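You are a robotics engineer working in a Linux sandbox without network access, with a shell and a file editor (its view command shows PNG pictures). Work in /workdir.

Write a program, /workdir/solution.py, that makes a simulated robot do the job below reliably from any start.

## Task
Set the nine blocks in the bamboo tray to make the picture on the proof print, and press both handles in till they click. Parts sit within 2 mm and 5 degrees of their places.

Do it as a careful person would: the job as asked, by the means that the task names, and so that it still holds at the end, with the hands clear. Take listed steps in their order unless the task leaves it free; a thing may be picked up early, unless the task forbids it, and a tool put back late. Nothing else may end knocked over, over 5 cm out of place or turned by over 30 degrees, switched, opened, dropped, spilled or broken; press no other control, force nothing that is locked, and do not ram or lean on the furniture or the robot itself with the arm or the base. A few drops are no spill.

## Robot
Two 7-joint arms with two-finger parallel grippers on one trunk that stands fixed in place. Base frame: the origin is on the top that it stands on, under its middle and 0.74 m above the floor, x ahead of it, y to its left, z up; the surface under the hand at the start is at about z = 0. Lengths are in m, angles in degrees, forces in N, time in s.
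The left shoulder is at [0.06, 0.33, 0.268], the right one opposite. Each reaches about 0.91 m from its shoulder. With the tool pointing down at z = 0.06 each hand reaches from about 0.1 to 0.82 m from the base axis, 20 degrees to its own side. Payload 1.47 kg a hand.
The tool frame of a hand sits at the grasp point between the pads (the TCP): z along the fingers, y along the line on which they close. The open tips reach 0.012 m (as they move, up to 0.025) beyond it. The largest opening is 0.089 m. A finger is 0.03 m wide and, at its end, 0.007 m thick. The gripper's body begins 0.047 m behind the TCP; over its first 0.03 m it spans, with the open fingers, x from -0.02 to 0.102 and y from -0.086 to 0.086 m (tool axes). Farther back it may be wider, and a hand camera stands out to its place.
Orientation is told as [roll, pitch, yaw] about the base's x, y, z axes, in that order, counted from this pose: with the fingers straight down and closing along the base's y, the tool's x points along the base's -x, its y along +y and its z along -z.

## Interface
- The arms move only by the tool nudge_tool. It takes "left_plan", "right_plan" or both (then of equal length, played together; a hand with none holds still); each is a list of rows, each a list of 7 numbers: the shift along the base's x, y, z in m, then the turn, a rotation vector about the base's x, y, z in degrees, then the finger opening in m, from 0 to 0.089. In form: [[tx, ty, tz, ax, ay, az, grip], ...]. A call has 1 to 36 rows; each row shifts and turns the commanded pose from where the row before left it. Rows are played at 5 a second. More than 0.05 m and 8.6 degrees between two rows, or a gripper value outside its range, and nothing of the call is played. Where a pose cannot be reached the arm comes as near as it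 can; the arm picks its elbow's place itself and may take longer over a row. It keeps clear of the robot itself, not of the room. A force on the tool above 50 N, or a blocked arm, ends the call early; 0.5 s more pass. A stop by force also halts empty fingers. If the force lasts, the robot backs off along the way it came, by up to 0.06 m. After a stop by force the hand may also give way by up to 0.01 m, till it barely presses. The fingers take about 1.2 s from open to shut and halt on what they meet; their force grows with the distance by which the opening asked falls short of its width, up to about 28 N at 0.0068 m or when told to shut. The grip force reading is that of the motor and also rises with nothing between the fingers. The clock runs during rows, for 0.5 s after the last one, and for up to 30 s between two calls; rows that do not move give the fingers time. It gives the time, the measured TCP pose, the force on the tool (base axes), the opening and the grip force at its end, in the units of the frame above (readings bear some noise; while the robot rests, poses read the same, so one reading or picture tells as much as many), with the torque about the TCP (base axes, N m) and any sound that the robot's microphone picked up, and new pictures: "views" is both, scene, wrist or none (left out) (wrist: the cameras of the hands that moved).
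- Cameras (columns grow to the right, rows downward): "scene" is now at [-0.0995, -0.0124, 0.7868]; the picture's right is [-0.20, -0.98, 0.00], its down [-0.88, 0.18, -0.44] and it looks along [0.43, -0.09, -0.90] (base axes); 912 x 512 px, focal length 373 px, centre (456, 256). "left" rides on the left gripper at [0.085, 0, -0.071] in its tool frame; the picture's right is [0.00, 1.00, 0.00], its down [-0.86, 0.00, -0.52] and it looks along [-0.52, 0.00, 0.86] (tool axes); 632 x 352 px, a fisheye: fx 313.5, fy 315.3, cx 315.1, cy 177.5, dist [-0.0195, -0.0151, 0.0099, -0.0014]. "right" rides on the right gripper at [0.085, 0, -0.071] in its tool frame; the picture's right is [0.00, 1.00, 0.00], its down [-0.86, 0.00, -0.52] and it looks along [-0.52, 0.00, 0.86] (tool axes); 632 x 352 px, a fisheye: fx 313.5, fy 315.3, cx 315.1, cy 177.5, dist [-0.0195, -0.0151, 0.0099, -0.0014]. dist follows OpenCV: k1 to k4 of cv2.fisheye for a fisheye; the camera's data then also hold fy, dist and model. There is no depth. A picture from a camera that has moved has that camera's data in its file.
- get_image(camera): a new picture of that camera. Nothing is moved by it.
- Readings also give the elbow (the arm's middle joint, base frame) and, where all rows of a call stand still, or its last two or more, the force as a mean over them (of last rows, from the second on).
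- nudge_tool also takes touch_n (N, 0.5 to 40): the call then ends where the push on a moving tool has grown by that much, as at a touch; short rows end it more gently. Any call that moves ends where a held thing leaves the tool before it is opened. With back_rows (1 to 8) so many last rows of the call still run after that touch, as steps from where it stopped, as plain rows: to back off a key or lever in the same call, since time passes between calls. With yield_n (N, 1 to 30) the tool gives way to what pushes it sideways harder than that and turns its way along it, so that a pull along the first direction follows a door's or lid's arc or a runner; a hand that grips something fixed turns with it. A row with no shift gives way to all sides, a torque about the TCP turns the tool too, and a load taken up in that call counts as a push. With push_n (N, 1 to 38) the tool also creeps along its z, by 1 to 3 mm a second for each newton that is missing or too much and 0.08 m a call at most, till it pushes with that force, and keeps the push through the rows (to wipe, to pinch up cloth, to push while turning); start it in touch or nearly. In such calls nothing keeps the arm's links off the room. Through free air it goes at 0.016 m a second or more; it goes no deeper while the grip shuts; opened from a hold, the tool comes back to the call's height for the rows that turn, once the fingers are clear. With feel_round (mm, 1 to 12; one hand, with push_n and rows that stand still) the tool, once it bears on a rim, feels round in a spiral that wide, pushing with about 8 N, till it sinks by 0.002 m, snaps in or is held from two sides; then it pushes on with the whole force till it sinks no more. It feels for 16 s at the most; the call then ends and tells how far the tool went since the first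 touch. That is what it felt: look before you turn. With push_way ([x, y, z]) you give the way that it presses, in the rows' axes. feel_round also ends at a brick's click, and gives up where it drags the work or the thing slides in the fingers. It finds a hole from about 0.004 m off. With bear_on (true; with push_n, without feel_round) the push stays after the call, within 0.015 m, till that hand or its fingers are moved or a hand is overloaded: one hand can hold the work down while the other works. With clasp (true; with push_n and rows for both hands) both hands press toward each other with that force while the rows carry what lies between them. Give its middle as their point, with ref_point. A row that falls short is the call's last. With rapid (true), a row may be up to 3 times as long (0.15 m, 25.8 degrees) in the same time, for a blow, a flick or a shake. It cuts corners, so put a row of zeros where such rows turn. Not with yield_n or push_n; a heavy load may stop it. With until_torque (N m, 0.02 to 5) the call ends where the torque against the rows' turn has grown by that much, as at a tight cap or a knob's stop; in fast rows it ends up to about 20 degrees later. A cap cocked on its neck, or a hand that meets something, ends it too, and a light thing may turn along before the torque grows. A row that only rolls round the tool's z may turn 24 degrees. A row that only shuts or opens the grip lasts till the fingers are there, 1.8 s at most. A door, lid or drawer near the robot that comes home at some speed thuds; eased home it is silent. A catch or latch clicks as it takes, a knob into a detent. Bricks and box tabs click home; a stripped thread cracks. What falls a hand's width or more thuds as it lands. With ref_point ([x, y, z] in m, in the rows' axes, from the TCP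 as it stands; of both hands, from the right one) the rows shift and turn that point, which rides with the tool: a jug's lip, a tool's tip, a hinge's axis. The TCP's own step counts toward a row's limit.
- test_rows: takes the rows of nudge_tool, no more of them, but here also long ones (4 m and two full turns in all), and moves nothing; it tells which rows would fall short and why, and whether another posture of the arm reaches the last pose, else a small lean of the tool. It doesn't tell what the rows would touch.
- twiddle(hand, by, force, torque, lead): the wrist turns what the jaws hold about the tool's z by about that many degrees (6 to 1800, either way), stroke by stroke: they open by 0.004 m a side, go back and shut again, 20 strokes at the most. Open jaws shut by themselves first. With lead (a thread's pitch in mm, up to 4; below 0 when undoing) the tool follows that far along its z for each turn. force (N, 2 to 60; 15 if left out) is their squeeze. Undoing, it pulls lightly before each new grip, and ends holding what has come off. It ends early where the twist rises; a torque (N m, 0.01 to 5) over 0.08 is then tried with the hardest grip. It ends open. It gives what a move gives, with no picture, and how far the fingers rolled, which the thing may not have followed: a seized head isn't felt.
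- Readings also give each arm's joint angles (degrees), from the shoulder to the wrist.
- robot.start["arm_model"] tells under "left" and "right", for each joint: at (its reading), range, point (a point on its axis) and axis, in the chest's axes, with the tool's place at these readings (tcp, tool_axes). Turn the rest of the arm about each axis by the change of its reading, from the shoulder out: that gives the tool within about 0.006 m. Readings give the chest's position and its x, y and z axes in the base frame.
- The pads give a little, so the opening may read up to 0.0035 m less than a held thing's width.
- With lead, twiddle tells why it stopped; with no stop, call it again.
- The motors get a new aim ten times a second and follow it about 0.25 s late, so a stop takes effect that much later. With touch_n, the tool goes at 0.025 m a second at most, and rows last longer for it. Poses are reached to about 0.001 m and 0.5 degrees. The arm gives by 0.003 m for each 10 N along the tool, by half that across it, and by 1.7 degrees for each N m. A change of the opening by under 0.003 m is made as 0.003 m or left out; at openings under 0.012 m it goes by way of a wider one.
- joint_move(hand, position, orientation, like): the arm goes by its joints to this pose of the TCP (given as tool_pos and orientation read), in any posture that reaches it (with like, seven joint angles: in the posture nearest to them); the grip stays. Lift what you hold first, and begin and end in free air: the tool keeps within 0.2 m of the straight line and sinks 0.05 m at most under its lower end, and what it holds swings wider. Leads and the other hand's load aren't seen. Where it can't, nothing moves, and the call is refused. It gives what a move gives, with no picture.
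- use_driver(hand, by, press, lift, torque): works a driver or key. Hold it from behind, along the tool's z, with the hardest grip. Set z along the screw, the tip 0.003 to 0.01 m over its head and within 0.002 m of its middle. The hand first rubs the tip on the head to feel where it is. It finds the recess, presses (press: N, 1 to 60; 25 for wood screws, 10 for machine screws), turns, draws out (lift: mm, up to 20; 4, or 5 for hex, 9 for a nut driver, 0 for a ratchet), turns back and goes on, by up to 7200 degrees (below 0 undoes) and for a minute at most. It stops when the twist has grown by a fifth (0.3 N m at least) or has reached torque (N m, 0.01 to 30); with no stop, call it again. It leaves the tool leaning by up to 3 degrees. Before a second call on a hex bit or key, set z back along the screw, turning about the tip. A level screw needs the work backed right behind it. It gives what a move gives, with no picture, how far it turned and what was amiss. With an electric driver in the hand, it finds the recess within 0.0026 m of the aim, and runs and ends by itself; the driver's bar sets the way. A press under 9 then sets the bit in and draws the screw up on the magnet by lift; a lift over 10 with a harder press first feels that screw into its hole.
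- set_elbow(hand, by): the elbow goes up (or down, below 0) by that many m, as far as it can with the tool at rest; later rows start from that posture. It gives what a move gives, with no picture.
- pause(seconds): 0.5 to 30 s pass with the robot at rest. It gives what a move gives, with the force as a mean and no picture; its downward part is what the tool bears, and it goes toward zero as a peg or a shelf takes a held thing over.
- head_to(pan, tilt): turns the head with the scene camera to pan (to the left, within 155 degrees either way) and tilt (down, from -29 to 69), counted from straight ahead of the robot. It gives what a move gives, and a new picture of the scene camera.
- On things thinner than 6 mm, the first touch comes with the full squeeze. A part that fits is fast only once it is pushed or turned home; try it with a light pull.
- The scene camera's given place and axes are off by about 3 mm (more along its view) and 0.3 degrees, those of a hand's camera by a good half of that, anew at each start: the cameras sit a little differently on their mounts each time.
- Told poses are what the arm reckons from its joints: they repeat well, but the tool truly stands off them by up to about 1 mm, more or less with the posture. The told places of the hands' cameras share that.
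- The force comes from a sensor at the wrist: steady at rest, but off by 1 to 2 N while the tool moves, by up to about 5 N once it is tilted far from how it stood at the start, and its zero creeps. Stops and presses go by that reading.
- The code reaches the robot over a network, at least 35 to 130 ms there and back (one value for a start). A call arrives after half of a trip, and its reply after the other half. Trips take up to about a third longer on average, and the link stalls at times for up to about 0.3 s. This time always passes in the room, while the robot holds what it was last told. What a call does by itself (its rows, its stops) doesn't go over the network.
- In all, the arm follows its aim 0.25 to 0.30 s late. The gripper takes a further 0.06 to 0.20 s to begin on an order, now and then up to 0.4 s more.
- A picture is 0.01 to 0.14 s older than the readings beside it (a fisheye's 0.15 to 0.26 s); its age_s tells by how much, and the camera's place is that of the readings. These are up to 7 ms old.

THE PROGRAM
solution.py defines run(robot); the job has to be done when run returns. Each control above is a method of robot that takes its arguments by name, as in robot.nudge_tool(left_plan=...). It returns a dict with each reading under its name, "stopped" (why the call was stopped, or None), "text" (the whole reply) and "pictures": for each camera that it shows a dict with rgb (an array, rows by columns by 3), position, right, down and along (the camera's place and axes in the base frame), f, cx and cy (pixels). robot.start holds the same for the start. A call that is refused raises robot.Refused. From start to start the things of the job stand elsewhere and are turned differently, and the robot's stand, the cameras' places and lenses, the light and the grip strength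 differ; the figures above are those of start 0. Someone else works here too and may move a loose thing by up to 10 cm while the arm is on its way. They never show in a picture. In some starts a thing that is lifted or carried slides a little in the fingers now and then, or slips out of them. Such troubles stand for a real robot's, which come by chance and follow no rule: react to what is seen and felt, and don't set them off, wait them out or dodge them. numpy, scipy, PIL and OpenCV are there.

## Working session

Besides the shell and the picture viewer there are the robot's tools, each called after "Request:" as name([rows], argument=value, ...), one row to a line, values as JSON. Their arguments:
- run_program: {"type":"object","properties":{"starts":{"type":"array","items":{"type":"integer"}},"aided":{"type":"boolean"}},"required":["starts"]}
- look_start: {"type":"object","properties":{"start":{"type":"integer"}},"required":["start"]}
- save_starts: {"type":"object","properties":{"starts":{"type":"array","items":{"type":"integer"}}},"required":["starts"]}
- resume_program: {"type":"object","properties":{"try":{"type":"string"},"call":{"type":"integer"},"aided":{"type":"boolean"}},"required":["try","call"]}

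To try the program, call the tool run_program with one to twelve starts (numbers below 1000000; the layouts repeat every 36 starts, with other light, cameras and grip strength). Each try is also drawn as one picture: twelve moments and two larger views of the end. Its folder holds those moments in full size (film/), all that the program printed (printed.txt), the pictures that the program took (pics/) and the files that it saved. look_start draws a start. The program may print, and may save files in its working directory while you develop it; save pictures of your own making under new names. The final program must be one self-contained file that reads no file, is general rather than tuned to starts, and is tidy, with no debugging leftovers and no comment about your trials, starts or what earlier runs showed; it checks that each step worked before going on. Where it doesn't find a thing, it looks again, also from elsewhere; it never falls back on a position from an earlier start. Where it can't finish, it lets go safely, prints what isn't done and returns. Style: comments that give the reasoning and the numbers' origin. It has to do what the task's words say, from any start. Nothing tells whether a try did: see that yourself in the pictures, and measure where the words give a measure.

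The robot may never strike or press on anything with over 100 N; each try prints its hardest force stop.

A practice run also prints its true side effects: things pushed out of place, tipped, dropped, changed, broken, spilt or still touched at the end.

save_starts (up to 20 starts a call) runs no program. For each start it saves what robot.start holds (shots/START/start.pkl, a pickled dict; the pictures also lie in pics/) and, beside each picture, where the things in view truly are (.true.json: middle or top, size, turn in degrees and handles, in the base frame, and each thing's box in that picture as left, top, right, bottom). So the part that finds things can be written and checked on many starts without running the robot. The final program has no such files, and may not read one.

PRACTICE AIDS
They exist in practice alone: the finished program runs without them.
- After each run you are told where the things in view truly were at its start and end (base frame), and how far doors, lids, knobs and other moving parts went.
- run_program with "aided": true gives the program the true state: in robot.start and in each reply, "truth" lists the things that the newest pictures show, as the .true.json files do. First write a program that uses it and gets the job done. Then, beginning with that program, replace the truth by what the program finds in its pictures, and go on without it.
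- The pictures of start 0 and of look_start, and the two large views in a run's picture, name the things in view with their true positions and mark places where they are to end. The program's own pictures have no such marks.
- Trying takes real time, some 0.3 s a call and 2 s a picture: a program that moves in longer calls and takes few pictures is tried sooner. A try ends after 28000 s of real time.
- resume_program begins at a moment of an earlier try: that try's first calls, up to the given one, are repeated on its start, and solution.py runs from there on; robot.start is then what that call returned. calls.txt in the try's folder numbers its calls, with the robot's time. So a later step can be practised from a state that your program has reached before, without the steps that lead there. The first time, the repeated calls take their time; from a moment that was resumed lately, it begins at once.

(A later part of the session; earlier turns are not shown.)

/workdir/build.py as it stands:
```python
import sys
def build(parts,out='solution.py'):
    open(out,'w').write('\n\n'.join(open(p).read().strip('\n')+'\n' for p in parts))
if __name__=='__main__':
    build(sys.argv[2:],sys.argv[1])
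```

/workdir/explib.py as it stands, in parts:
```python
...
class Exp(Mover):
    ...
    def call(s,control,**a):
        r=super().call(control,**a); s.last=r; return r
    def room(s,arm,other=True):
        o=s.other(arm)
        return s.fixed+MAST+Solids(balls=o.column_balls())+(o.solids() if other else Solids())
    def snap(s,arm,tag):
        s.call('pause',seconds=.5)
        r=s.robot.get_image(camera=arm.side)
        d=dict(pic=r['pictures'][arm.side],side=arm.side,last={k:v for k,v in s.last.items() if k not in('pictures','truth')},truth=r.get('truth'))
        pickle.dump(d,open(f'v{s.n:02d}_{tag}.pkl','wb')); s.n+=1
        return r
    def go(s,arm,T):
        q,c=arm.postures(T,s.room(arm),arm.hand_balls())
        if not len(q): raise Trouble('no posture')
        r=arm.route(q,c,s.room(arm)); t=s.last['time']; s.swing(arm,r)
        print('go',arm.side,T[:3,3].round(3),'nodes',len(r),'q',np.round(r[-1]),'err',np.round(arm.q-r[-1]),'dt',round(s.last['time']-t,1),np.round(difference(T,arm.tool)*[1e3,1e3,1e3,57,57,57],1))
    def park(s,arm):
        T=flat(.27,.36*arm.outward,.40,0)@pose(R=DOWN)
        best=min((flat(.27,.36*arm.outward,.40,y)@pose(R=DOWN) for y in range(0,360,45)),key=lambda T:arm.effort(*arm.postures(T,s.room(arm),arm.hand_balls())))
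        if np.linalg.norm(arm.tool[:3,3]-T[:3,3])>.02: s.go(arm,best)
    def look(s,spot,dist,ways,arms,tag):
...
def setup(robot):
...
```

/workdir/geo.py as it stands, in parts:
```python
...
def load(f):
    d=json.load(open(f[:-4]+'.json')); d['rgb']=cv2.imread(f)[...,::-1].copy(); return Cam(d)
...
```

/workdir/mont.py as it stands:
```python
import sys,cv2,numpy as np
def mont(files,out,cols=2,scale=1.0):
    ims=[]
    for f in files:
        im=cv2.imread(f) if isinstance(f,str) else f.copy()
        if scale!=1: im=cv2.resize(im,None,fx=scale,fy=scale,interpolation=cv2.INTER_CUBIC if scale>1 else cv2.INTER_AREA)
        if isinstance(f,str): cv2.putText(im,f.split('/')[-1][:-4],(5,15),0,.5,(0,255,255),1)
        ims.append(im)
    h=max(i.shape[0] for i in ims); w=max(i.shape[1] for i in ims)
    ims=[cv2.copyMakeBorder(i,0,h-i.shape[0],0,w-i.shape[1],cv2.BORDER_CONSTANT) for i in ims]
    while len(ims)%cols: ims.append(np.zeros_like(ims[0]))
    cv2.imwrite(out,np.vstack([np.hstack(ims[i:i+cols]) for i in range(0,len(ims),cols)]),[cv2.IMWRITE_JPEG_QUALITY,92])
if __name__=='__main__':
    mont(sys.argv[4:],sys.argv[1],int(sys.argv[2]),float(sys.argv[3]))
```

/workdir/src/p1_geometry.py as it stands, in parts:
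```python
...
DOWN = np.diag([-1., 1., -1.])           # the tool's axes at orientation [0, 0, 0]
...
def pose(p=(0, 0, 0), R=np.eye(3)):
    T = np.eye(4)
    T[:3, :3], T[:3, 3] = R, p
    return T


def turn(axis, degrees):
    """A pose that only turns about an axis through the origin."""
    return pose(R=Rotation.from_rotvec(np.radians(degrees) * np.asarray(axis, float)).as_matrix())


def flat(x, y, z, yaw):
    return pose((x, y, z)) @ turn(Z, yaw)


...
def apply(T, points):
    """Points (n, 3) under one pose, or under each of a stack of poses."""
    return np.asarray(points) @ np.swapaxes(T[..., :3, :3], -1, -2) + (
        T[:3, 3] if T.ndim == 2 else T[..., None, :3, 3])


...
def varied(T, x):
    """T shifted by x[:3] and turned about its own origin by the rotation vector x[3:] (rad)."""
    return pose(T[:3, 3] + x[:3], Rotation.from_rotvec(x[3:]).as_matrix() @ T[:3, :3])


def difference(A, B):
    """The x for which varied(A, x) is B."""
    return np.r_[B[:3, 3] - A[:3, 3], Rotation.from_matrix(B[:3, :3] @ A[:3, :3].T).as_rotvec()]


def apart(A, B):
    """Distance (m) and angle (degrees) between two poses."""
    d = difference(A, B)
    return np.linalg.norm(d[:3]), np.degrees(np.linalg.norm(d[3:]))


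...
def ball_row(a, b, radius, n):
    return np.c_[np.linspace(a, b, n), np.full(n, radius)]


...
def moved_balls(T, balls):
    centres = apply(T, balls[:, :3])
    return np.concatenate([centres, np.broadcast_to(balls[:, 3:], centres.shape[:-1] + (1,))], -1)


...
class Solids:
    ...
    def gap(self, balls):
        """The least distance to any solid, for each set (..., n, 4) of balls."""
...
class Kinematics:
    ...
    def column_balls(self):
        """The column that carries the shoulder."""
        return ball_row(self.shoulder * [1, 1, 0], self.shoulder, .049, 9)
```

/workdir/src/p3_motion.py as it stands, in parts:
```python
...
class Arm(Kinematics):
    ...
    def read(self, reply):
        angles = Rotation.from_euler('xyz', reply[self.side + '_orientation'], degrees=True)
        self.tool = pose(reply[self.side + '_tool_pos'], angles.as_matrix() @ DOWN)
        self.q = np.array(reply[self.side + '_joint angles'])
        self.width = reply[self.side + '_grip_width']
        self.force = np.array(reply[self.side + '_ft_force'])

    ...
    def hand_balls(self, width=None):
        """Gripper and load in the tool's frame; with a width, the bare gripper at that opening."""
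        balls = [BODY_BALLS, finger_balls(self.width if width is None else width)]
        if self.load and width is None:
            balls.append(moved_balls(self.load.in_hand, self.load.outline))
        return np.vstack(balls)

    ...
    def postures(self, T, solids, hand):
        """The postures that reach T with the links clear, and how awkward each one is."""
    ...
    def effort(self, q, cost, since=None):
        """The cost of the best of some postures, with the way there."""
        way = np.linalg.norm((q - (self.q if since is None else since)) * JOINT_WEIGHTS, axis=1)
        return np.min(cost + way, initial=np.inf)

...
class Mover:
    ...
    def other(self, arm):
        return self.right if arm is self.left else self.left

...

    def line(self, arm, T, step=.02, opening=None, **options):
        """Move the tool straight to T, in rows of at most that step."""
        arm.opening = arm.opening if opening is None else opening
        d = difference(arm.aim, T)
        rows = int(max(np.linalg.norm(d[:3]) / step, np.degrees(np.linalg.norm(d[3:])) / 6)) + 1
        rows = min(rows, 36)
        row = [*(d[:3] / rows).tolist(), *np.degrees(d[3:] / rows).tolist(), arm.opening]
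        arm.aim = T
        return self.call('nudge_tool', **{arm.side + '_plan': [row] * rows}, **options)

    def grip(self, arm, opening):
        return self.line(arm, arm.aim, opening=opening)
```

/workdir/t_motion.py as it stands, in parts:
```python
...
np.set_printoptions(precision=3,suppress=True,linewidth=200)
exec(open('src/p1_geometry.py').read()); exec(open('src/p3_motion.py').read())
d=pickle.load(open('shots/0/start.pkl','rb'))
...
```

```bash
cd /workdir && python3 - <<'E'
s=open('src/p3_motion.py').read()
a=s.index('    def line(self'); b=s.index('    def grip(self')
s=s[:a]+'''    def play(self, arm, poses, **options):
        """One row to each of the poses. Rows are played to 0.1 mm, so they are rounded here,
        and each makes up for the rounding of the one before."""
        rows = []
        for T in poses:
            d = difference(arm.aim, T)
            shift, spin = np.round(d[:3], 4), np.round(np.degrees(d[3:]), 1)
            arm.aim = varied(arm.aim, np.r_[shift, np.radians(spin)])
            rows.append([*shift.tolist(), *spin.tolist(), arm.opening])
        return self.call('nudge_tool', **{arm.side + '_plan': rows}, **options)

    def line(self, arm, T, step=.02, opening=None, **options):
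        """Move the tool straight to T, in rows of about that step."""
        arm.opening = arm.opening if opening is None else opening
        way, turned = apart(arm.aim, T)
        shares = np.linspace(0, 1, min(int(max(way / step, turned / 6)), 35) + 2)[1:]
        return self.play(arm, [varied(arm.aim, s * difference(arm.aim, T)) for s in shares], **options)

'''+s[b:]
open('src/p3_motion.py','w').write(s)
s=open('src/p1_geometry.py').read()
s=s.replace('''        """The column that carries the shoulder."""
        return ball_row(self.shoulder * [1, 1, 0], self.shoulder, .049, 9)''','''        """The column that carries the shoulder, its flange and the plugs at its back."""
        foot = self.shoulder * [1, 1, 0]
        return np.vstack([ball_row(foot, self.shoulder, .049, 9), [[*foot, .064]],
                          ball_row(foot + [-.05, 0, .02], foot + [-.08, 0, .02], .032, 2)])''')
open('src/p1_geometry.py','w').write(s)
E
cat > exp6.py <<'E'
def run(robot):
    s=setup(robot)
    ways=[apply(turn(Z,a)@turn(Y,22),Z) for a in range(0,360,45)]
    things=robot.start['truth']; rng=np.random.default_rng(int(abs(s.tr['proof print']['centre'][1])*1e4))
    todo=[t for t in things if 'handle' in t['name']]+sorted([t for t in things if 'block' in t['name']],key=lambda t:-t['tilt']+rng.uniform(0,20))[:4]
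    for arm,spots in((s.right,[(.3,-.35),(.3,-.05),(.08,-.17),(.48,-.35)]),(s.left,[(.3,.25),(.08,.15),(.48,.25)])):
        s.park(s.other(arm))
        try:
            for sp in spots: s.look(np.array([*sp,0]),.33,[ways[i] for i in rng.permutation(8)[:4]],[arm],'survey')
            s.look(s.P[:3,3],.30,[s.P[:3,2]],[arm],'print')
            s.grip(arm,.058)
            for t in todo:
                if (t['centre'][1]<0)!=(arm is s.right): continue
                z=.085+.0215
                c=[flat(*t['centre'][:2],z,t['yaw']+k*90)@pose(R=DOWN) for k in range(4)]
                c=[T for T in c if s.room(arm).gap(moved_balls(T,arm.hand_balls()))>.012]
                e=[arm.effort(*arm.postures(T,s.room(arm),arm.hand_balls())) for T in c]
                if len(e) and min(e)<np.inf: s.go(arm,c[np.argmin(e)]); s.snap(arm,'close_'+t['name'].split()[0])
                else: print('no close look at',t['name'])
        except Trouble as e: print('TROUBLE',e)
    s.park(s.left)
    print('time',s.last['time'])
E
sed -i "s/        print('go',arm.side/        if np.abs(arm.q-r[-1]).max()>5 or len(r)>3: print('go',arm.side/" explib.py
python3 build.py solution.py src/p1_geometry.py src/p3_motion.py explib.py exp6.py
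```

```text
(no output)
```

Request:
run_program(starts=[1,3,8,9,10,13,14,19,20,25,31,32], aided=true)

```text
start 1: the program ran to its end; ended at 80 s after 62 calls; force stops 0; side effects: none; picture: runs/009_start1/film.png
truly, at the start (base frame, m): bamboo tray middle [0.353, -0.112, 0.018], turned 178.0 degrees; blue picture block middle [0.31, -0.285, 0.017], turned -93.0 degrees; white picture block middle [0.266, 0.108, 0.017], turned 121.0 degrees; yellow picture block middle [0.454, 0.125, 0.012], turned 179.0 degrees; green picture block middle [0.036, -0.183, 0.006], turned 156.0 degrees; red picture block middle [0.451, 0.063, 0.013], turned -5.0 degrees; orange picture block middle [0.138, -0.189, 0.006], turned -125.0 degrees; teal picture block middle [0.509, -0.348, 0.006], turned -161.0 degrees; purple picture block middle [0.378, 0.053, 0.017], turned 152.0 degrees; pink picture block middle [0.097, 0.076, 0.006], turned -12.0 degrees; tray handle middle [0.31, -0.362, 0.035], turned -90.0 degrees; tray handle middle [0.202, -0.413, 0.018], turned 140.0 degrees; proof print middle [0.605, -0.118, 0.133], turned -87.0 degrees; picture work board middle [0.31, -0.1, 0.011], turned -90.0 degrees
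truly, at the end (base frame, m): bamboo tray middle [0.353, -0.112, 0.018], turned 178.0 degrees; blue picture block middle [0.31, -0.285, 0.017], turned -93.0 degrees; white picture block middle [0.266, 0.108, 0.017], turned 121.0 degrees; yellow picture block middle [0.454, 0.125, 0.012], turned 179.0 degrees; green picture block middle [0.036, -0.183, 0.006], turned 156.0 degrees; red picture block middle [0.451, 0.063, 0.013], turned -5.0 degrees; orange picture block middle [0.138, -0.189, 0.006], turned -125.0 degrees; teal picture block middle [0.509, -0.348, 0.006], turned -161.0 degrees; purple picture block middle [0.378, 0.053, 0.017], turned 152.0 degrees; pink picture block middle [0.097, 0.076, 0.006], turned -12.0 degrees; tray handle middle [0.31, -0.362, 0.035], turned -90.0 degrees; tray handle middle [0.202, -0.413, 0.018], turned 140.0 degrees
go right [ 0.509 -0.348  0.107] nodes 2 q [  41.    9.  -44.  131.    9.   43. -118.] err [-6. -1.  6.  0. -2. -0.  1.] dt 4.6 [ 0.1  0.2  0.3 -0.2 -0.2  0.1]
time 79.5

start 3: the program ran to its end; ended at 82 s after 62 calls; force stops 0; side effects: none; picture: runs/009_start3/film.png
truly, at the start (base frame, m): bamboo tray middle [0.276, 0.011, 0.019], turned 19.0 degrees; blue picture block middle [0.052, -0.19, 0.006], turned 62.0 degrees; white picture block middle [0.287, 0.393, 0.006], turned 127.0 degrees; yellow picture block middle [0.426, 0.34, 0.017], turned 33.0 degrees; green picture block middle [0.493, -0.231, 0.006], turned 71.0 degrees; red picture block middle [0.501, 0.183, 0.006], turned 16.0 degrees; orange picture block middle [0.291, 0.301, 0.017], turned -122.0 degrees; teal picture block middle [0.242, -0.172, 0.017], turned 102.0 degrees; purple picture block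 middle [0.311, 0.224, 0.017], turned 32.0 degrees; pink picture block middle [0.126, 0.203, 0.006], turned 108.0 degrees; tray handle middle [0.257, -0.377, 0.011], turned -75.0 degrees; tray handle middle [0.257, -0.241, 0.033], turned 104.0 degrees; picture work board middle [0.31, 0.0, 0.011], turned -90.0 degrees; proof print middle [0.621, -0.032, 0.133], turned -89.0 degrees; white printed t-shirt middle [0.236, 0.666, 0.024], its own corners (two of the hem, then the upper outer ends) [[0.229, 0.695, 0.001], [0.217, 0.673, 0.001], [0.259, 0.616, 0.001], [0.155, 0.682, 0.007]], the middle of its top edge [0.297, 0.666, 0.01], 23% lying open
truly, at the end (base frame, m): bamboo tray middle [0.276, 0.011, 0.019], turned 19.0 degrees; blue picture block middle [0.052, -0.19, 0.006], turned 62.0 degrees; white picture block middle [0.287, 0.393, 0.006], turned 127.0 degrees; yellow picture block middle [0.426, 0.34, 0.017], turned 33.0 degrees; green picture block middle [0.493, -0.231, 0.006], turned 71.0 degrees; red picture block middle [0.501, 0.183, 0.006], turned 16.0 degrees; orange picture block middle [0.291, 0.301, 0.017], turned -122.0 degrees; teal picture block middle [0.242, -0.172, 0.017], turned 102.0 degrees; purple picture block middle [0.311, 0.224, 0.017], turned 32.0 degrees; pink picture block middle [0.126, 0.203, 0.006], turned 108.0 degrees; tray handle middle [0.257, -0.377, 0.011], turned -75.0 degrees; tray handle middle [0.257, -0.241, 0.033], turned 104.0 degrees
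time 82.0

start 8: the program ran to its end; ended at 78 s after 62 calls; force stops 0; side effects: none; picture: runs/009_start8/film.png
truly, at the start (base frame, m): bamboo tray middle [0.315, -0.15, 0.019], turned -90.0 degrees; blue picture block middle [0.387, -0.35, 0.017], turned -162.0 degrees; white picture block middle [0.518, 0.121, 0.006], turned 51.0 degrees; yellow picture block middle [0.39, 0.092, 0.017], turned -108.0 degrees; green picture block middle [0.183, -0.398, 0.017], turned -141.0 degrees; red picture block middle [0.168, 0.048, 0.013], turned 73.0 degrees; orange picture block middle [0.264, 0.14, 0.017], turned 29.0 degrees; teal picture block middle [0.257, -0.528, 0.012], turned 157.0 degrees; purple picture block middle [0.463, -0.03, 0.006], turned 171.0 degrees; pink picture block middle [0.09, -0.225, 0.006], turned -162.0 degrees; tray handle middle [0.458, -0.306, 0.014], turned -13.0 degrees; tray handle middle [0.388, -0.467, 0.018], turned -33.0 degrees; proof print middle [0.62, -0.165, 0.133], turned -88.0 degrees; picture work board middle [0.31, -0.15, 0.011], turned -90.0 degrees
truly, at the end (base frame, m): bamboo tray middle [0.315, -0.15, 0.019], turned -90.0 degrees; blue picture block middle [0.387, -0.35, 0.017], turned -162.0 degrees; white picture block middle [0.518, 0.121, 0.006], turned 51.0 degrees; yellow picture block middle [0.39, 0.092, 0.017], turned -108.0 degrees; green picture block middle [0.183, -0.398, 0.017], turned -141.0 degrees; red picture block middle [0.168, 0.048, 0.013], turned 73.0 degrees; orange picture block middle [0.264, 0.14, 0.017], turned 29.0 degrees; teal picture block middle [0.257, -0.528, 0.012], turned 157.0 degrees; purple picture block middle [0.463, -0.03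, 0.006], turned 171.0 degrees; pink picture block middle [0.09, -0.225, 0.006], turned -162.0 degrees; tray handle middle [0.458, -0.306, 0.014], turned -13.0 degrees; tray handle middle [0.388, -0.467, 0.018], turned -33.0 degrees; white printed t-shirt middle [0.236, 0.516, 0.024], its own corners (two of the hem, then the upper outer ends) [[0.229, 0.545, 0.001], [0.217, 0.523, 0.001], [0.259, 0.466, 0.001], [0.156, 0.532, 0.007]], the middle of its top edge [0.297, 0.516, 0.01], 23% lying open; picture work board middle [0.31, -0.15, 0.011], turned -90.0 degrees
time 77.6

start 9: the program ran to its end; ended at 59 s after 52 calls; force stops 0; side effects: none; picture: runs/009_start9/film.png
truly, at the start (base frame, m): bamboo tray middle [0.309, -0.076, 0.018], turned -2.0 degrees; blue picture block middle [0.132, -0.12, 0.016], turned -34.0 degrees; white picture block middle [0.191, 0.285, 0.017], turned 80.0 degrees; yellow picture block middle [0.409, 0.088, 0.012], turned -106.0 degrees; green picture block middle [0.117, -0.231, 0.012], turned 103.0 degrees; red picture block middle [0.23, 0.131, 0.017], turned 104.0 degrees; orange picture block middle [0.46, 0.237, 0.006], turned -152.0 degrees; teal picture block middle [0.404, -0.257, 0.012], turned -7.0 degrees; purple picture block middle [0.023, 0.112, 0.006], turned -46.0 degrees; pink picture block middle [0.269, 0.293, 0.017], turned 109.0 degrees; tray handle middle [0.172, -0.363, 0.018], turned 171.0 degrees; tray handle middle [0.351, -0.387, 0.018], turned -152.0 degrees; proof print middle [0.559, -0.078, 0.133], turned -91.0 degrees; picture work board middle [0.26, -0.048, 0.011], turned -90.0 degrees
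truly, at the end (base frame, m): bamboo tray middle [0.309, -0.076, 0.018], turned -2.0 degrees; blue picture block middle [0.132, -0.12, 0.016], turned -34.0 degrees; white picture block middle [0.191, 0.285, 0.017], turned 80.0 degrees; yellow picture block middle [0.409, 0.088, 0.012], turned -106.0 degrees; green picture block middle [0.117, -0.231, 0.012], turned 103.0 degrees; red picture block middle [0.23, 0.131, 0.017], turned 104.0 degrees; orange picture block middle [0.46, 0.237, 0.006], turned -152.0 degrees; teal picture block middle [0.404, -0.257, 0.012], turned -7.0 degrees; purple picture block middle [0.023, 0.112, 0.006], turned -46.0 degrees; pink picture block middle [0.269, 0.293, 0.017], turned 109.0 degrees; tray handle middle [0.172, -0.363, 0.018], turned 171.0 degrees; tray handle middle [0.351, -0.387, 0.018], turned -152.0 degrees
go right [ 0.387 -0.4    0.215] nodes 2 q [  13.   -3.  -35.  122.   12.   89. -110.] err [-8.  0.  8.  0.  0.  0. -0.] dt 2.0 [-0.7 -0.1 -0.3 -0.1  0.1 -0.1]
no close look at tray handle
TROUBLE joint_move was refused: it found no way there; nothing moved
time 59.4

start 10: the program ran to its end; ended at 84 s after 64 calls; force stops 0; side effects: none; picture: runs/009_start10/film.png
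truly, at the start (base frame, m): bamboo tray middle [0.346, -0.037, 0.019], turned -90.0 degrees; blue picture block middle [0.447, -0.223, 0.017], turned 175.0 degrees; white picture block middle [0.339, 0.26, 0.017], turned 111.0 degrees; yellow picture block middle [0.416, 0.184, 0.017], turned 104.0 degrees; green picture block middle [0.259, -0.318, 0.017], turned -96.0 degrees; red picture block middle [0.446, 0.306, 0.017], turned 18.0 degrees; orange picture block middle [0.051, 0.162, 0.006], turned -77.0 degrees; teal picture block middle [0.194, -0.186, 0.012], turned 68.0 degrees; purple picture block middle [0.152, 0.211, 0.006], turned 142.0 degrees; pink picture block middle [0.341, 0.168, 0.017], turned -172.0 degrees; tray handle middle [0.204, -0.311, 0.013], turned -180.0 degrees; tray handle middle [0.308, -0.437, 0.007], turned -42.0 degrees; picture work board middle [0.341, -0.037, 0.011], turned -90.0 degrees; proof print middle [0.594, 0.022, 0.133], turned -95.0 degrees
truly, at the end (base frame, m): bamboo tray middle [0.346, -0.037, 0.019], turned -90.0 degrees; blue picture block middle [0.447, -0.223, 0.017], turned 175.0 degrees; white picture block middle [0.339, 0.26, 0.017], turned 111.0 degrees; yellow picture block middle [0.416, 0.184, 0.017], turned 104.0 degrees; green picture block middle [0.259, -0.318, 0.017], turned -96.0 degrees; red picture block middle [0.446, 0.306, 0.017], turned 18.0 degrees; orange picture block middle [0.051, 0.162, 0.006], turned -77.0 degrees; teal picture block middle [0.194, -0.186, 0.012], turned 68.0 degrees; purple picture block middle [0.152, 0.211, 0.006], turned 142.0 degrees; pink picture block middle [0.341, 0.168, 0.017], turned -172.0 degrees; tray handle middle [0.204, -0.311, 0.013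], turned -180.0 degrees; tray handle middle [0.308, -0.437, 0.007], turned -42.0 degrees
go right [ 0.396 -0.326  0.215] nodes 2 q [  24.    1.  -25.  117.    2.   93. -130.] err [-9. -0.  9.  0. -0. -0.  0.] dt 2.4 [-0.4  0.3  0.3  0.1 -0.1 -0. ]
time 83.7

start 13: the program ran to its end; ended at 74 s after 53 calls; force stops 0; side effects: none; picture: runs/009_start13/film.png
truly, at the start (base frame, m): bamboo tray middle [0.315, 0.1, 0.019], turned -90.0 degrees; blue picture block middle [0.371, -0.062, 0.017], turned 173.0 degrees; white picture block middle [0.174, 0.393, 0.014], turned 10.0 degrees; yellow picture block middle [0.359, 0.464, 0.013], turned -72.0 degrees; green picture block middle [0.13, -0.134, 0.006], turned -177.0 degrees; red picture block middle [0.482, 0.409, 0.006], turned -124.0 degrees; orange picture block middle [0.113, 0.02, 0.006], turned -152.0 degrees; teal picture block middle [0.24, -0.104, 0.017], turned 82.0 degrees; purple picture block middle [0.457, 0.278, 0.012], turned -162.0 degrees; pink picture block middle [0.214, 0.323, 0.017], turned -4.0 degrees; tray handle middle [0.423, -0.178, 0.018], turned -3.0 degrees; tray handle middle [0.326, -0.251, 0.028], turned -77.0 degrees; proof print middle [0.612, 0.083, 0.133], turned -90.0 degrees; picture work board middle [0.31, 0.1, 0.011], turned -90.0 degrees; white printed t-shirt middle [0.236, 0.765, 0.024], its own corners (two of the hem, then the upper outer ends) [[0.229, 0.795, 0.001], [0.217, 0.773, 0.001], [0.26, 0.716, 0.001], [0.156, 0.781, 0.007]], the middle of its top edge [0.297, 0.766, 0.01], 23% lying open
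truly, at the end (base frame, m): bamboo tray middle [0.315, 0.1, 0.019], turned -90.0 degrees; blue picture block middle [0.371, -0.062, 0.017], turned 173.0 degrees; white picture block middle [0.174, 0.393, 0.014], turned 10.0 degrees; yellow picture block middle [0.359, 0.464, 0.013], turned -72.0 degrees; green picture block middle [0.13, -0.134, 0.006], turned -177.0 degrees; red picture block middle [0.482, 0.409, 0.006], turned -124.0 degrees; orange picture block middle [0.113, 0.02, 0.006], turned -152.0 degrees; teal picture block middle [0.24, -0.104, 0.017], turned 82.0 degrees; purple picture block middle [0.457, 0.278, 0.012], turned -162.0 degrees; pink picture block middle [0.214, 0.323, 0.017], turned -4.0 degrees; tray handle middle [0.423, -0.178, 0.018], turned -3.0 degrees; tray handle middle [0.326, -0.251, 0.028], turned -77.0 degrees
TROUBLE joint_move was refused: it found no way there; nothing moved
time 74.1

start 14: the program ran to its end; ended at 99 s after 67 calls; force stops 0; side effects: none; picture: runs/009_start14/film.png
truly, at the start (base frame, m): bamboo tray middle [0.315, 0.0, 0.019], turned -90.0 degrees; blue picture block middle [0.342, -0.198, 0.017], turned -180.0 degrees; white picture block middle [0.44, 0.338, 0.016], turned -133.0 degrees; yellow picture block middle [0.386, 0.243, 0.017], turned -108.0 degrees; green picture block middle [0.132, -0.219, 0.006], turned -34.0 degrees; red picture block middle [0.278, 0.332, 0.017], turned 177.0 degrees; orange picture block middle [0.529, 0.164, 0.006], turned 53.0 degrees; teal picture block middle [0.22, -0.36, 0.014], turned -84.0 degrees; purple picture block middle [0.342, 0.355, 0.015], turned 97.0 degrees; pink picture block middle [0.263, 0.258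, 0.017], turned -53.0 degrees; tray handle middle [0.139, -0.113, 0.013], turned -146.0 degrees; tray handle middle [0.39, -0.383, 0.013], turned -90.0 degrees; proof print middle [0.593, -0.049, 0.133], turned -80.0 degrees; picture work board middle [0.31, 0.0, 0.011], turned -90.0 degrees; white printed t-shirt middle [0.236, 0.665, 0.024], its own corners (two of the hem, then the upper outer ends) [[0.229, 0.695, 0.001], [0.217, 0.673, 0.001], [0.26, 0.616, 0.001], [0.156, 0.681, 0.007]], the middle of its top edge [0.297, 0.666, 0.01], 23% lying open
truly, at the end (base frame, m): bamboo tray middle [0.315, 0.0, 0.019], turned -90.0 degrees; blue picture block middle [0.342, -0.198, 0.017], turned -180.0 degrees; white picture block middle [0.44, 0.338, 0.016], turned -133.0 degrees; yellow picture block middle [0.386, 0.243, 0.017], turned -108.0 degrees; green picture block middle [0.132, -0.219, 0.006], turned -34.0 degrees; red picture block middle [0.278, 0.332, 0.017], turned 177.0 degrees; orange picture block middle [0.529, 0.164, 0.006], turned 53.0 degrees; teal picture block middle [0.22, -0.36, 0.014], turned -84.0 degrees; purple picture block middle [0.342, 0.355, 0.015], turned 97.0 degrees; pink picture block middle [0.263, 0.258, 0.017], turned -53.0 degrees; tray handle middle [0.139, -0.113, 0.013], turned -146.0 degrees; tray handle middle [0.39, -0.383, 0.013], turned -90.0 degrees
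time 98.5

start 19: the program ran to its end; ended at 84 s after 63 calls; force stops 0; side effects: none; picture: runs/009_start19/film.png
truly, at the start (base frame, m): bamboo tray middle [0.264, -0.056, 0.018], turned -178.0 degrees; blue picture block middle [0.471, -0.264, 0.006], turned -177.0 degrees; white picture block middle [0.331, 0.314, 0.014], turned -39.0 degrees; yellow picture block middle [0.225, 0.149, 0.017], turned -64.0 degrees; green picture block middle [0.193, -0.291, 0.017], turned -164.0 degrees; red picture block middle [0.15, 0.238, 0.012], turned -128.0 degrees; orange picture block middle [0.504, 0.131, 0.006], turned 59.0 degrees; teal picture block middle [0.387, -0.23, 0.017], turned -92.0 degrees; purple picture block middle [0.339, 0.196, 0.017], turned -98.0 degrees; pink picture block middle [0.488, 0.283, 0.006], turned 121.0 degrees; tray handle middle [0.277, -0.428, 0.015], turned -56.0 degrees; tray handle middle [0.295, -0.238, 0.018], turned -55.0 degrees; proof print middle [0.619, -0.072, 0.133], turned -88.0 degrees; picture work board middle [0.304, -0.046, 0.011], turned -89.0 degrees; white printed t-shirt middle [0.236, 0.616, 0.024], its own corners (two of the hem, then the upper outer ends) [[0.229, 0.645, 0.001], [0.217, 0.623, 0.001], [0.259, 0.566, 0.001], [0.155, 0.632, 0.007]], the middle of its top edge [0.297, 0.616, 0.01], 23% lying open
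truly, at the end (base frame, m): bamboo tray middle [0.264, -0.056, 0.018], turned -178.0 degrees; blue picture block middle [0.471, -0.264, 0.006], turned -177.0 degrees; white picture block middle [0.331, 0.314, 0.014], turned -39.0 degrees; yellow picture block middle [0.225, 0.149, 0.017], turned -64.0 degrees; green picture block middle [0.193, -0.291, 0.017], turned -164.0 degrees; red picture block middle [0.15, 0.238, 0.012], turned -128.0 degrees; orange picture block middle [0.504, 0.131, 0.006], turned 59.0 degrees; teal picture block middle [0.387, -0.23, 0.017], turned -92.0 degrees; purple picture block middle [0.339, 0.196, 0.017], turned -98.0 degrees; pink picture block middle [0.488, 0.283, 0.006], turned 121.0 degrees; tray handle middle [0.277, -0.428, 0.015], turned -56.0 degrees; tray handle middle [0.295, -0.238, 0.018], turned -55.0 degrees
go right [ 0.471 -0.264  0.107] nodes 2 q [ 76.   2. -67. 138.   3.  41. -86.] err [-9. -1.  9. -0. -1. -0.  1.] dt 5.2 [-0.1 -0.3 -0.  -0.2 -0.   0.2]
go left [ 0.443 -0.085  0.268] nodes 2 q [  93.    6.  -37.  113.  -39.   49. -102.] err [-6. -0.  7. -0. -1.  1.  1.] dt 2.8 [-0.5  0.1 -0.4  0.2  0.1  0.2]
go left [0.27 0.36 0.4 ] nodes 2 q [ 108.   61. -155.  124.   24.  112.  130.] err [-5.  3.  1. -0.  2.  2. -4.] dt 6.5 [ 0.5 -0.6 -0.5  0.3  0.1  0.2]
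time 84.1

start 20: the program ran to its end; ended at 76 s after 59 calls; force stops 0; side effects: none; picture: runs/009_start20/film.png
truly, at the start (base frame, m): bamboo tray middle [0.33, -0.092, 0.019], turned -92.0 degrees; blue picture block middle [0.208, -0.414, 0.017], turned 147.0 degrees; white picture block middle [0.139, 0.132, 0.006], turned -158.0 degrees; yellow picture block middle [0.454, 0.278, 0.006], turned 89.0 degrees; green picture block middle [0.307, -0.294, 0.017], turned 103.0 degrees; red picture block middle [0.486, 0.112, 0.011], turned -112.0 degrees; orange picture block middle [0.125, 0.043, 0.006], turned -50.0 degrees; teal picture block middle [0.416, -0.345, 0.017], turned -45.0 degrees; purple picture block middle [0.163, 0.218, 0.006], turned -126.0 degrees; pink picture block middle [0.385, 0.085, 0.017], turned 7.0 degrees; tray handle middle [0.453, -0.238, 0.016], turned 0.0 degrees; tray handle middle [0.153, -0.176, 0.013], turned -148.0 degrees; picture work board middle [0.325, -0.092, 0.011], turned -92.0 degrees; proof print middle [0.61, -0.12, 0.133], turned -96.0 degrees
truly, at the end (base frame, m): bamboo tray middle [0.33, -0.092, 0.019], turned -92.0 degrees; blue picture block middle [0.208, -0.414, 0.017], turned 147.0 degrees; white picture block middle [0.139, 0.132, 0.006], turned -158.0 degrees; yellow picture block middle [0.454, 0.278, 0.006], turned 89.0 degrees; green picture block middle [0.307, -0.294, 0.017], turned 103.0 degrees; red picture block middle [0.486, 0.112, 0.011], turned -112.0 degrees; orange picture block middle [0.125, 0.043, 0.006], turned -50.0 degrees; teal picture block middle [0.416, -0.345, 0.017], turned -45.0 degrees; purple picture block middle [0.163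, 0.218, 0.006], turned -126.0 degrees; pink picture block middle [0.385, 0.085, 0.017], turned 7.0 degrees; tray handle middle [0.453, -0.238, 0.016], turned 0.0 degrees; tray handle middle [0.153, -0.176, 0.013], turned -148.0 degrees; white printed t-shirt middle [0.236, 0.566, 0.024], its own corners (two of the hem, then the upper outer ends) [[0.229, 0.595, 0.001], [0.217, 0.573, 0.001], [0.259, 0.516, 0.001], [0.155, 0.582, 0.007]], the middle of its top edge [0.297, 0.566, 0.01], 23% lying open
go right [ 0.52  -0.35   0.233] nodes 2 q [ 61.  -6. -62. 119.  -6.  63.   2.] err [-8.  1.  8. -0.  2.  0. -1.] dt 4.8 [ 0.1 -0.1  0.3  0.1  0.2 -0.2]
time 75.6

start 25: the program ran to its end; ended at 85 s after 61 calls; force stops 0; side effects: none; picture: runs/009_start25/film.png
truly, at the start (base frame, m): bamboo tray middle [0.284, -0.116, 0.018], turned -3.0 degrees; blue picture block middle [0.461, -0.248, 0.013], turned -6.0 degrees; white picture block middle [0.457, -0.027, 0.016], turned -109.0 degrees; yellow picture block middle [0.432, 0.106, 0.017], turned -33.0 degrees; green picture block middle [0.199, -0.267, 0.017], turned -139.0 degrees; red picture block middle [0.189, 0.158, 0.013], turned 59.0 degrees; orange picture block middle [0.211, 0.074, 0.017], turned 4.0 degrees; teal picture block middle [0.231, -0.409, 0.017], turned 113.0 degrees; purple picture block middle [0.207, 0.274, 0.006], turned 180.0 degrees; pink picture block middle [0.39, 0.229, 0.016], turned -53.0 degrees; tray handle middle [0.264, -0.283, 0.018], turned 175.0 degrees; tray handle middle [0.309, -0.515, 0.007], turned 90.0 degrees; picture work board middle [0.326, -0.123, 0.011], turned -92.0 degrees; proof print middle [0.604, -0.057, 0.133],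 turned -87.0 degrees
truly, at the end (base frame, m): bamboo tray middle [0.284, -0.116, 0.018], turned -3.0 degrees; blue picture block middle [0.461, -0.248, 0.013], turned -6.0 degrees; white picture block middle [0.457, -0.027, 0.016], turned -109.0 degrees; yellow picture block middle [0.432, 0.106, 0.017], turned -33.0 degrees; green picture block middle [0.199, -0.267, 0.017], turned -139.0 degrees; red picture block middle [0.189, 0.158, 0.013], turned 59.0 degrees; orange picture block middle [0.211, 0.074, 0.017], turned 4.0 degrees; teal picture block middle [0.231, -0.409, 0.017], turned 113.0 degrees; purple picture block middle [0.207, 0.274, 0.006], turned 180.0 degrees; pink picture block middle [0.39, 0.229, 0.016], turned -53.0 degrees; tray handle middle [0.264, -0.283, 0.018], turned 175.0 degrees; tray handle middle [0.309, -0.515, 0.007], turned 90.0 degrees; white printed t-shirt middle [0.236, 0.566, 0.024], its own corners (two of the hem, then the upper outer ends) [[0.229, 0.595, 0.001], [0.217, 0.573, 0.001], [0.259, 0.516, 0.001], [0.155, 0.582, 0.007]], the middle of its top edge [0.297, 0.566, 0.01], 23% lying open
go right [ 0.461 -0.248  0.107] nodes 2 q [ 57.  -1. -45. 140.  -1.  41.  18.] err [-15.   0.  15.  -0.   0.   0.  -0.] dt 2.9 [ 0.1 -0.3 -0.4 -0.1  0.1  0. ]
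time 85.2

start 31: the program ran to its end; ended at 80 s after 63 calls; force stops 0; side effects: none; picture: runs/009_start31/film.png
truly, at the start (base frame, m): bamboo tray middle [0.265, -0.15, 0.019], turned -90.0 degrees; blue picture block middle [0.383, -0.35, 0.017], turned -5.0 degrees; white picture block middle [0.279, 0.165, 0.017], turned -95.0 degrees; yellow picture block middle [0.334, 0.24, 0.006], turned -113.0 degrees; green picture block middle [-0.001, -0.206, 0.006], turned -76.0 degrees; red picture block middle [0.163, 0.127, 0.017], turned 71.0 degrees; orange picture block middle [0.159, 0.046, 0.017], turned 167.0 degrees; teal picture block middle [0.224, -0.519, 0.012], turned 91.0 degrees; purple picture block middle [0.413, -0.056, 0.011], turned 73.0 degrees; pink picture block middle [0.446, 0.118, 0.006], turned -164.0 degrees; tray handle middle [0.26, -0.412, 0.035], turned -90.0 degrees; tray handle middle [0.292, -0.548, 0.013], turned -90.0 degrees; proof print middle [0.557, -0.094, 0.133], turned -87.0 degrees; picture work board middle [0.26, -0.15, 0.011], turned -90.0 degrees
truly, at the end (base frame, m): bamboo tray middle [0.265, -0.15, 0.019], turned -90.0 degrees; blue picture block middle [0.383, -0.35, 0.017], turned -5.0 degrees; white picture block middle [0.279, 0.165, 0.017], turned -95.0 degrees; yellow picture block middle [0.334, 0.24, 0.006], turned -113.0 degrees; green picture block middle [-0.001, -0.206, 0.006], turned -76.0 degrees; red picture block middle [0.163, 0.127, 0.017], turned 71.0 degrees; orange picture block middle [0.159, 0.046, 0.017], turned 167.0 degrees; teal picture block middle [0.224, -0.519, 0.012], turned 91.0 degrees; purple picture block middle [0.413, -0.056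, 0.011], turned 73.0 degrees; pink picture block middle [0.446, 0.118, 0.006], turned -164.0 degrees; tray handle middle [0.26, -0.412, 0.035], turned -90.0 degrees; tray handle middle [0.292, -0.548, 0.013], turned -90.0 degrees; picture work board middle [0.26, -0.15, 0.011], turned -90.0 degrees
go right [ 0.413 -0.056  0.107] nodes 3 q [  45.    6.   -7.  132.    1.   42. -126.] err [ 5.  0. -5. -0.  1.  0. -1.] dt 6.3 [ 0.1  0.   0.2 -0.1 -0.1  0.3]
go left [0.27 0.36 0.4 ] nodes 2 q [ 98. -80. -25. 120. -35. 133. -22.] err [-19.   8.  -2.   2.   4. -10. -16.] dt 3.3 [-0.3 -0.2  0.  -0.1 -0.1 -0.2]
time 79.5

start 32: the program ran to its end; ended at 83 s after 66 calls; force stops 0; side effects: none; picture: runs/009_start32/film.png
truly, at the start (base frame, m): bamboo tray middle [0.315, -0.2, 0.019], turned -90.0 degrees; blue picture block middle [0.473, -0.123, 0.006], turned 1.0 degrees; white picture block middle [0.319, 0.031, 0.017], turned 93.0 degrees; yellow picture block middle [0.268, 0.146, 0.017], turned 37.0 degrees; green picture block middle [0.164, -0.415, 0.012], turned 31.0 degrees; red picture block middle [0.544, -0.03, 0.006], turned 99.0 degrees; orange picture block middle [0.178, 0.079, 0.015], turned -173.0 degrees; teal picture block middle [0.449, -0.531, 0.013], turned 97.0 degrees; purple picture block middle [0.029, -0.118, 0.006], turned -108.0 degrees; pink picture block middle [0.456, -0.006, 0.012], turned -73.0 degrees; tray handle middle [0.285, -0.588, 0.007], turned -80.0 degrees; tray handle middle [0.392, -0.503, 0.018], turned -22.0 degrees; picture work board middle [0.31, -0.2, 0.011], turned -90.0 degrees; proof print middle [0.613, -0.251, 0.133], turned -92.0 degrees
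truly, at the end (base frame, m): bamboo tray middle [0.315, -0.2, 0.019], turned -90.0 degrees; blue picture block middle [0.473, -0.123, 0.006], turned 1.0 degrees; white picture block middle [0.319, 0.031, 0.017], turned 93.0 degrees; yellow picture block middle [0.268, 0.146, 0.017], turned 37.0 degrees; green picture block middle [0.164, -0.415, 0.012], turned 31.0 degrees; red picture block middle [0.544, -0.03, 0.006], turned 99.0 degrees; orange picture block middle [0.178, 0.079, 0.015], turned -173.0 degrees; teal picture block middle [0.449, -0.531, 0.013], turned 97.0 degrees; purple picture block middle [0.029, -0.118, 0.006], turned -108.0 degrees; pink picture block middle [0.456, -0.006, 0.012], turned -73.0 degrees; tray handle middle [0.285, -0.588, 0.007], turned -80.0 degrees; tray handle middle [0.392, -0.503, 0.018], turned -22.0 degrees; white printed t-shirt middle [0.236, 0.466, 0.024], its own corners (two of the hem, then the upper outer ends) [[0.229, 0.495, 0.001], [0.217, 0.473, 0.001], [0.259, 0.416, 0.001], [0.156, 0.482, 0.007]], the middle of its top edge [0.297, 0.466, 0.01], 23% lying open; picture work board middle [0.31, -0.2, 0.011], turned -90.0 degrees
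time 83.0
```

```bash
cd /workdir && python3 - <<'E'
import glob,pickle,cv2
from mont import mont
ims=[]
for f in sorted(glob.glob('runs/009_*/v*close_tray.pkl')):
    d=pickle.load(open(f,'rb')); im=d['pic']['rgb'][:300,130:500,::-1].copy(); cv2.putText(im,f.split('/')[1][4:]+' '+f.split('/')[2][:3],(5,15),0,.5,(0,255,255),1); ims.append(im)
mont(ims,'tmp/a.jpg',6,.7)
E
```

```text
(no output)
```

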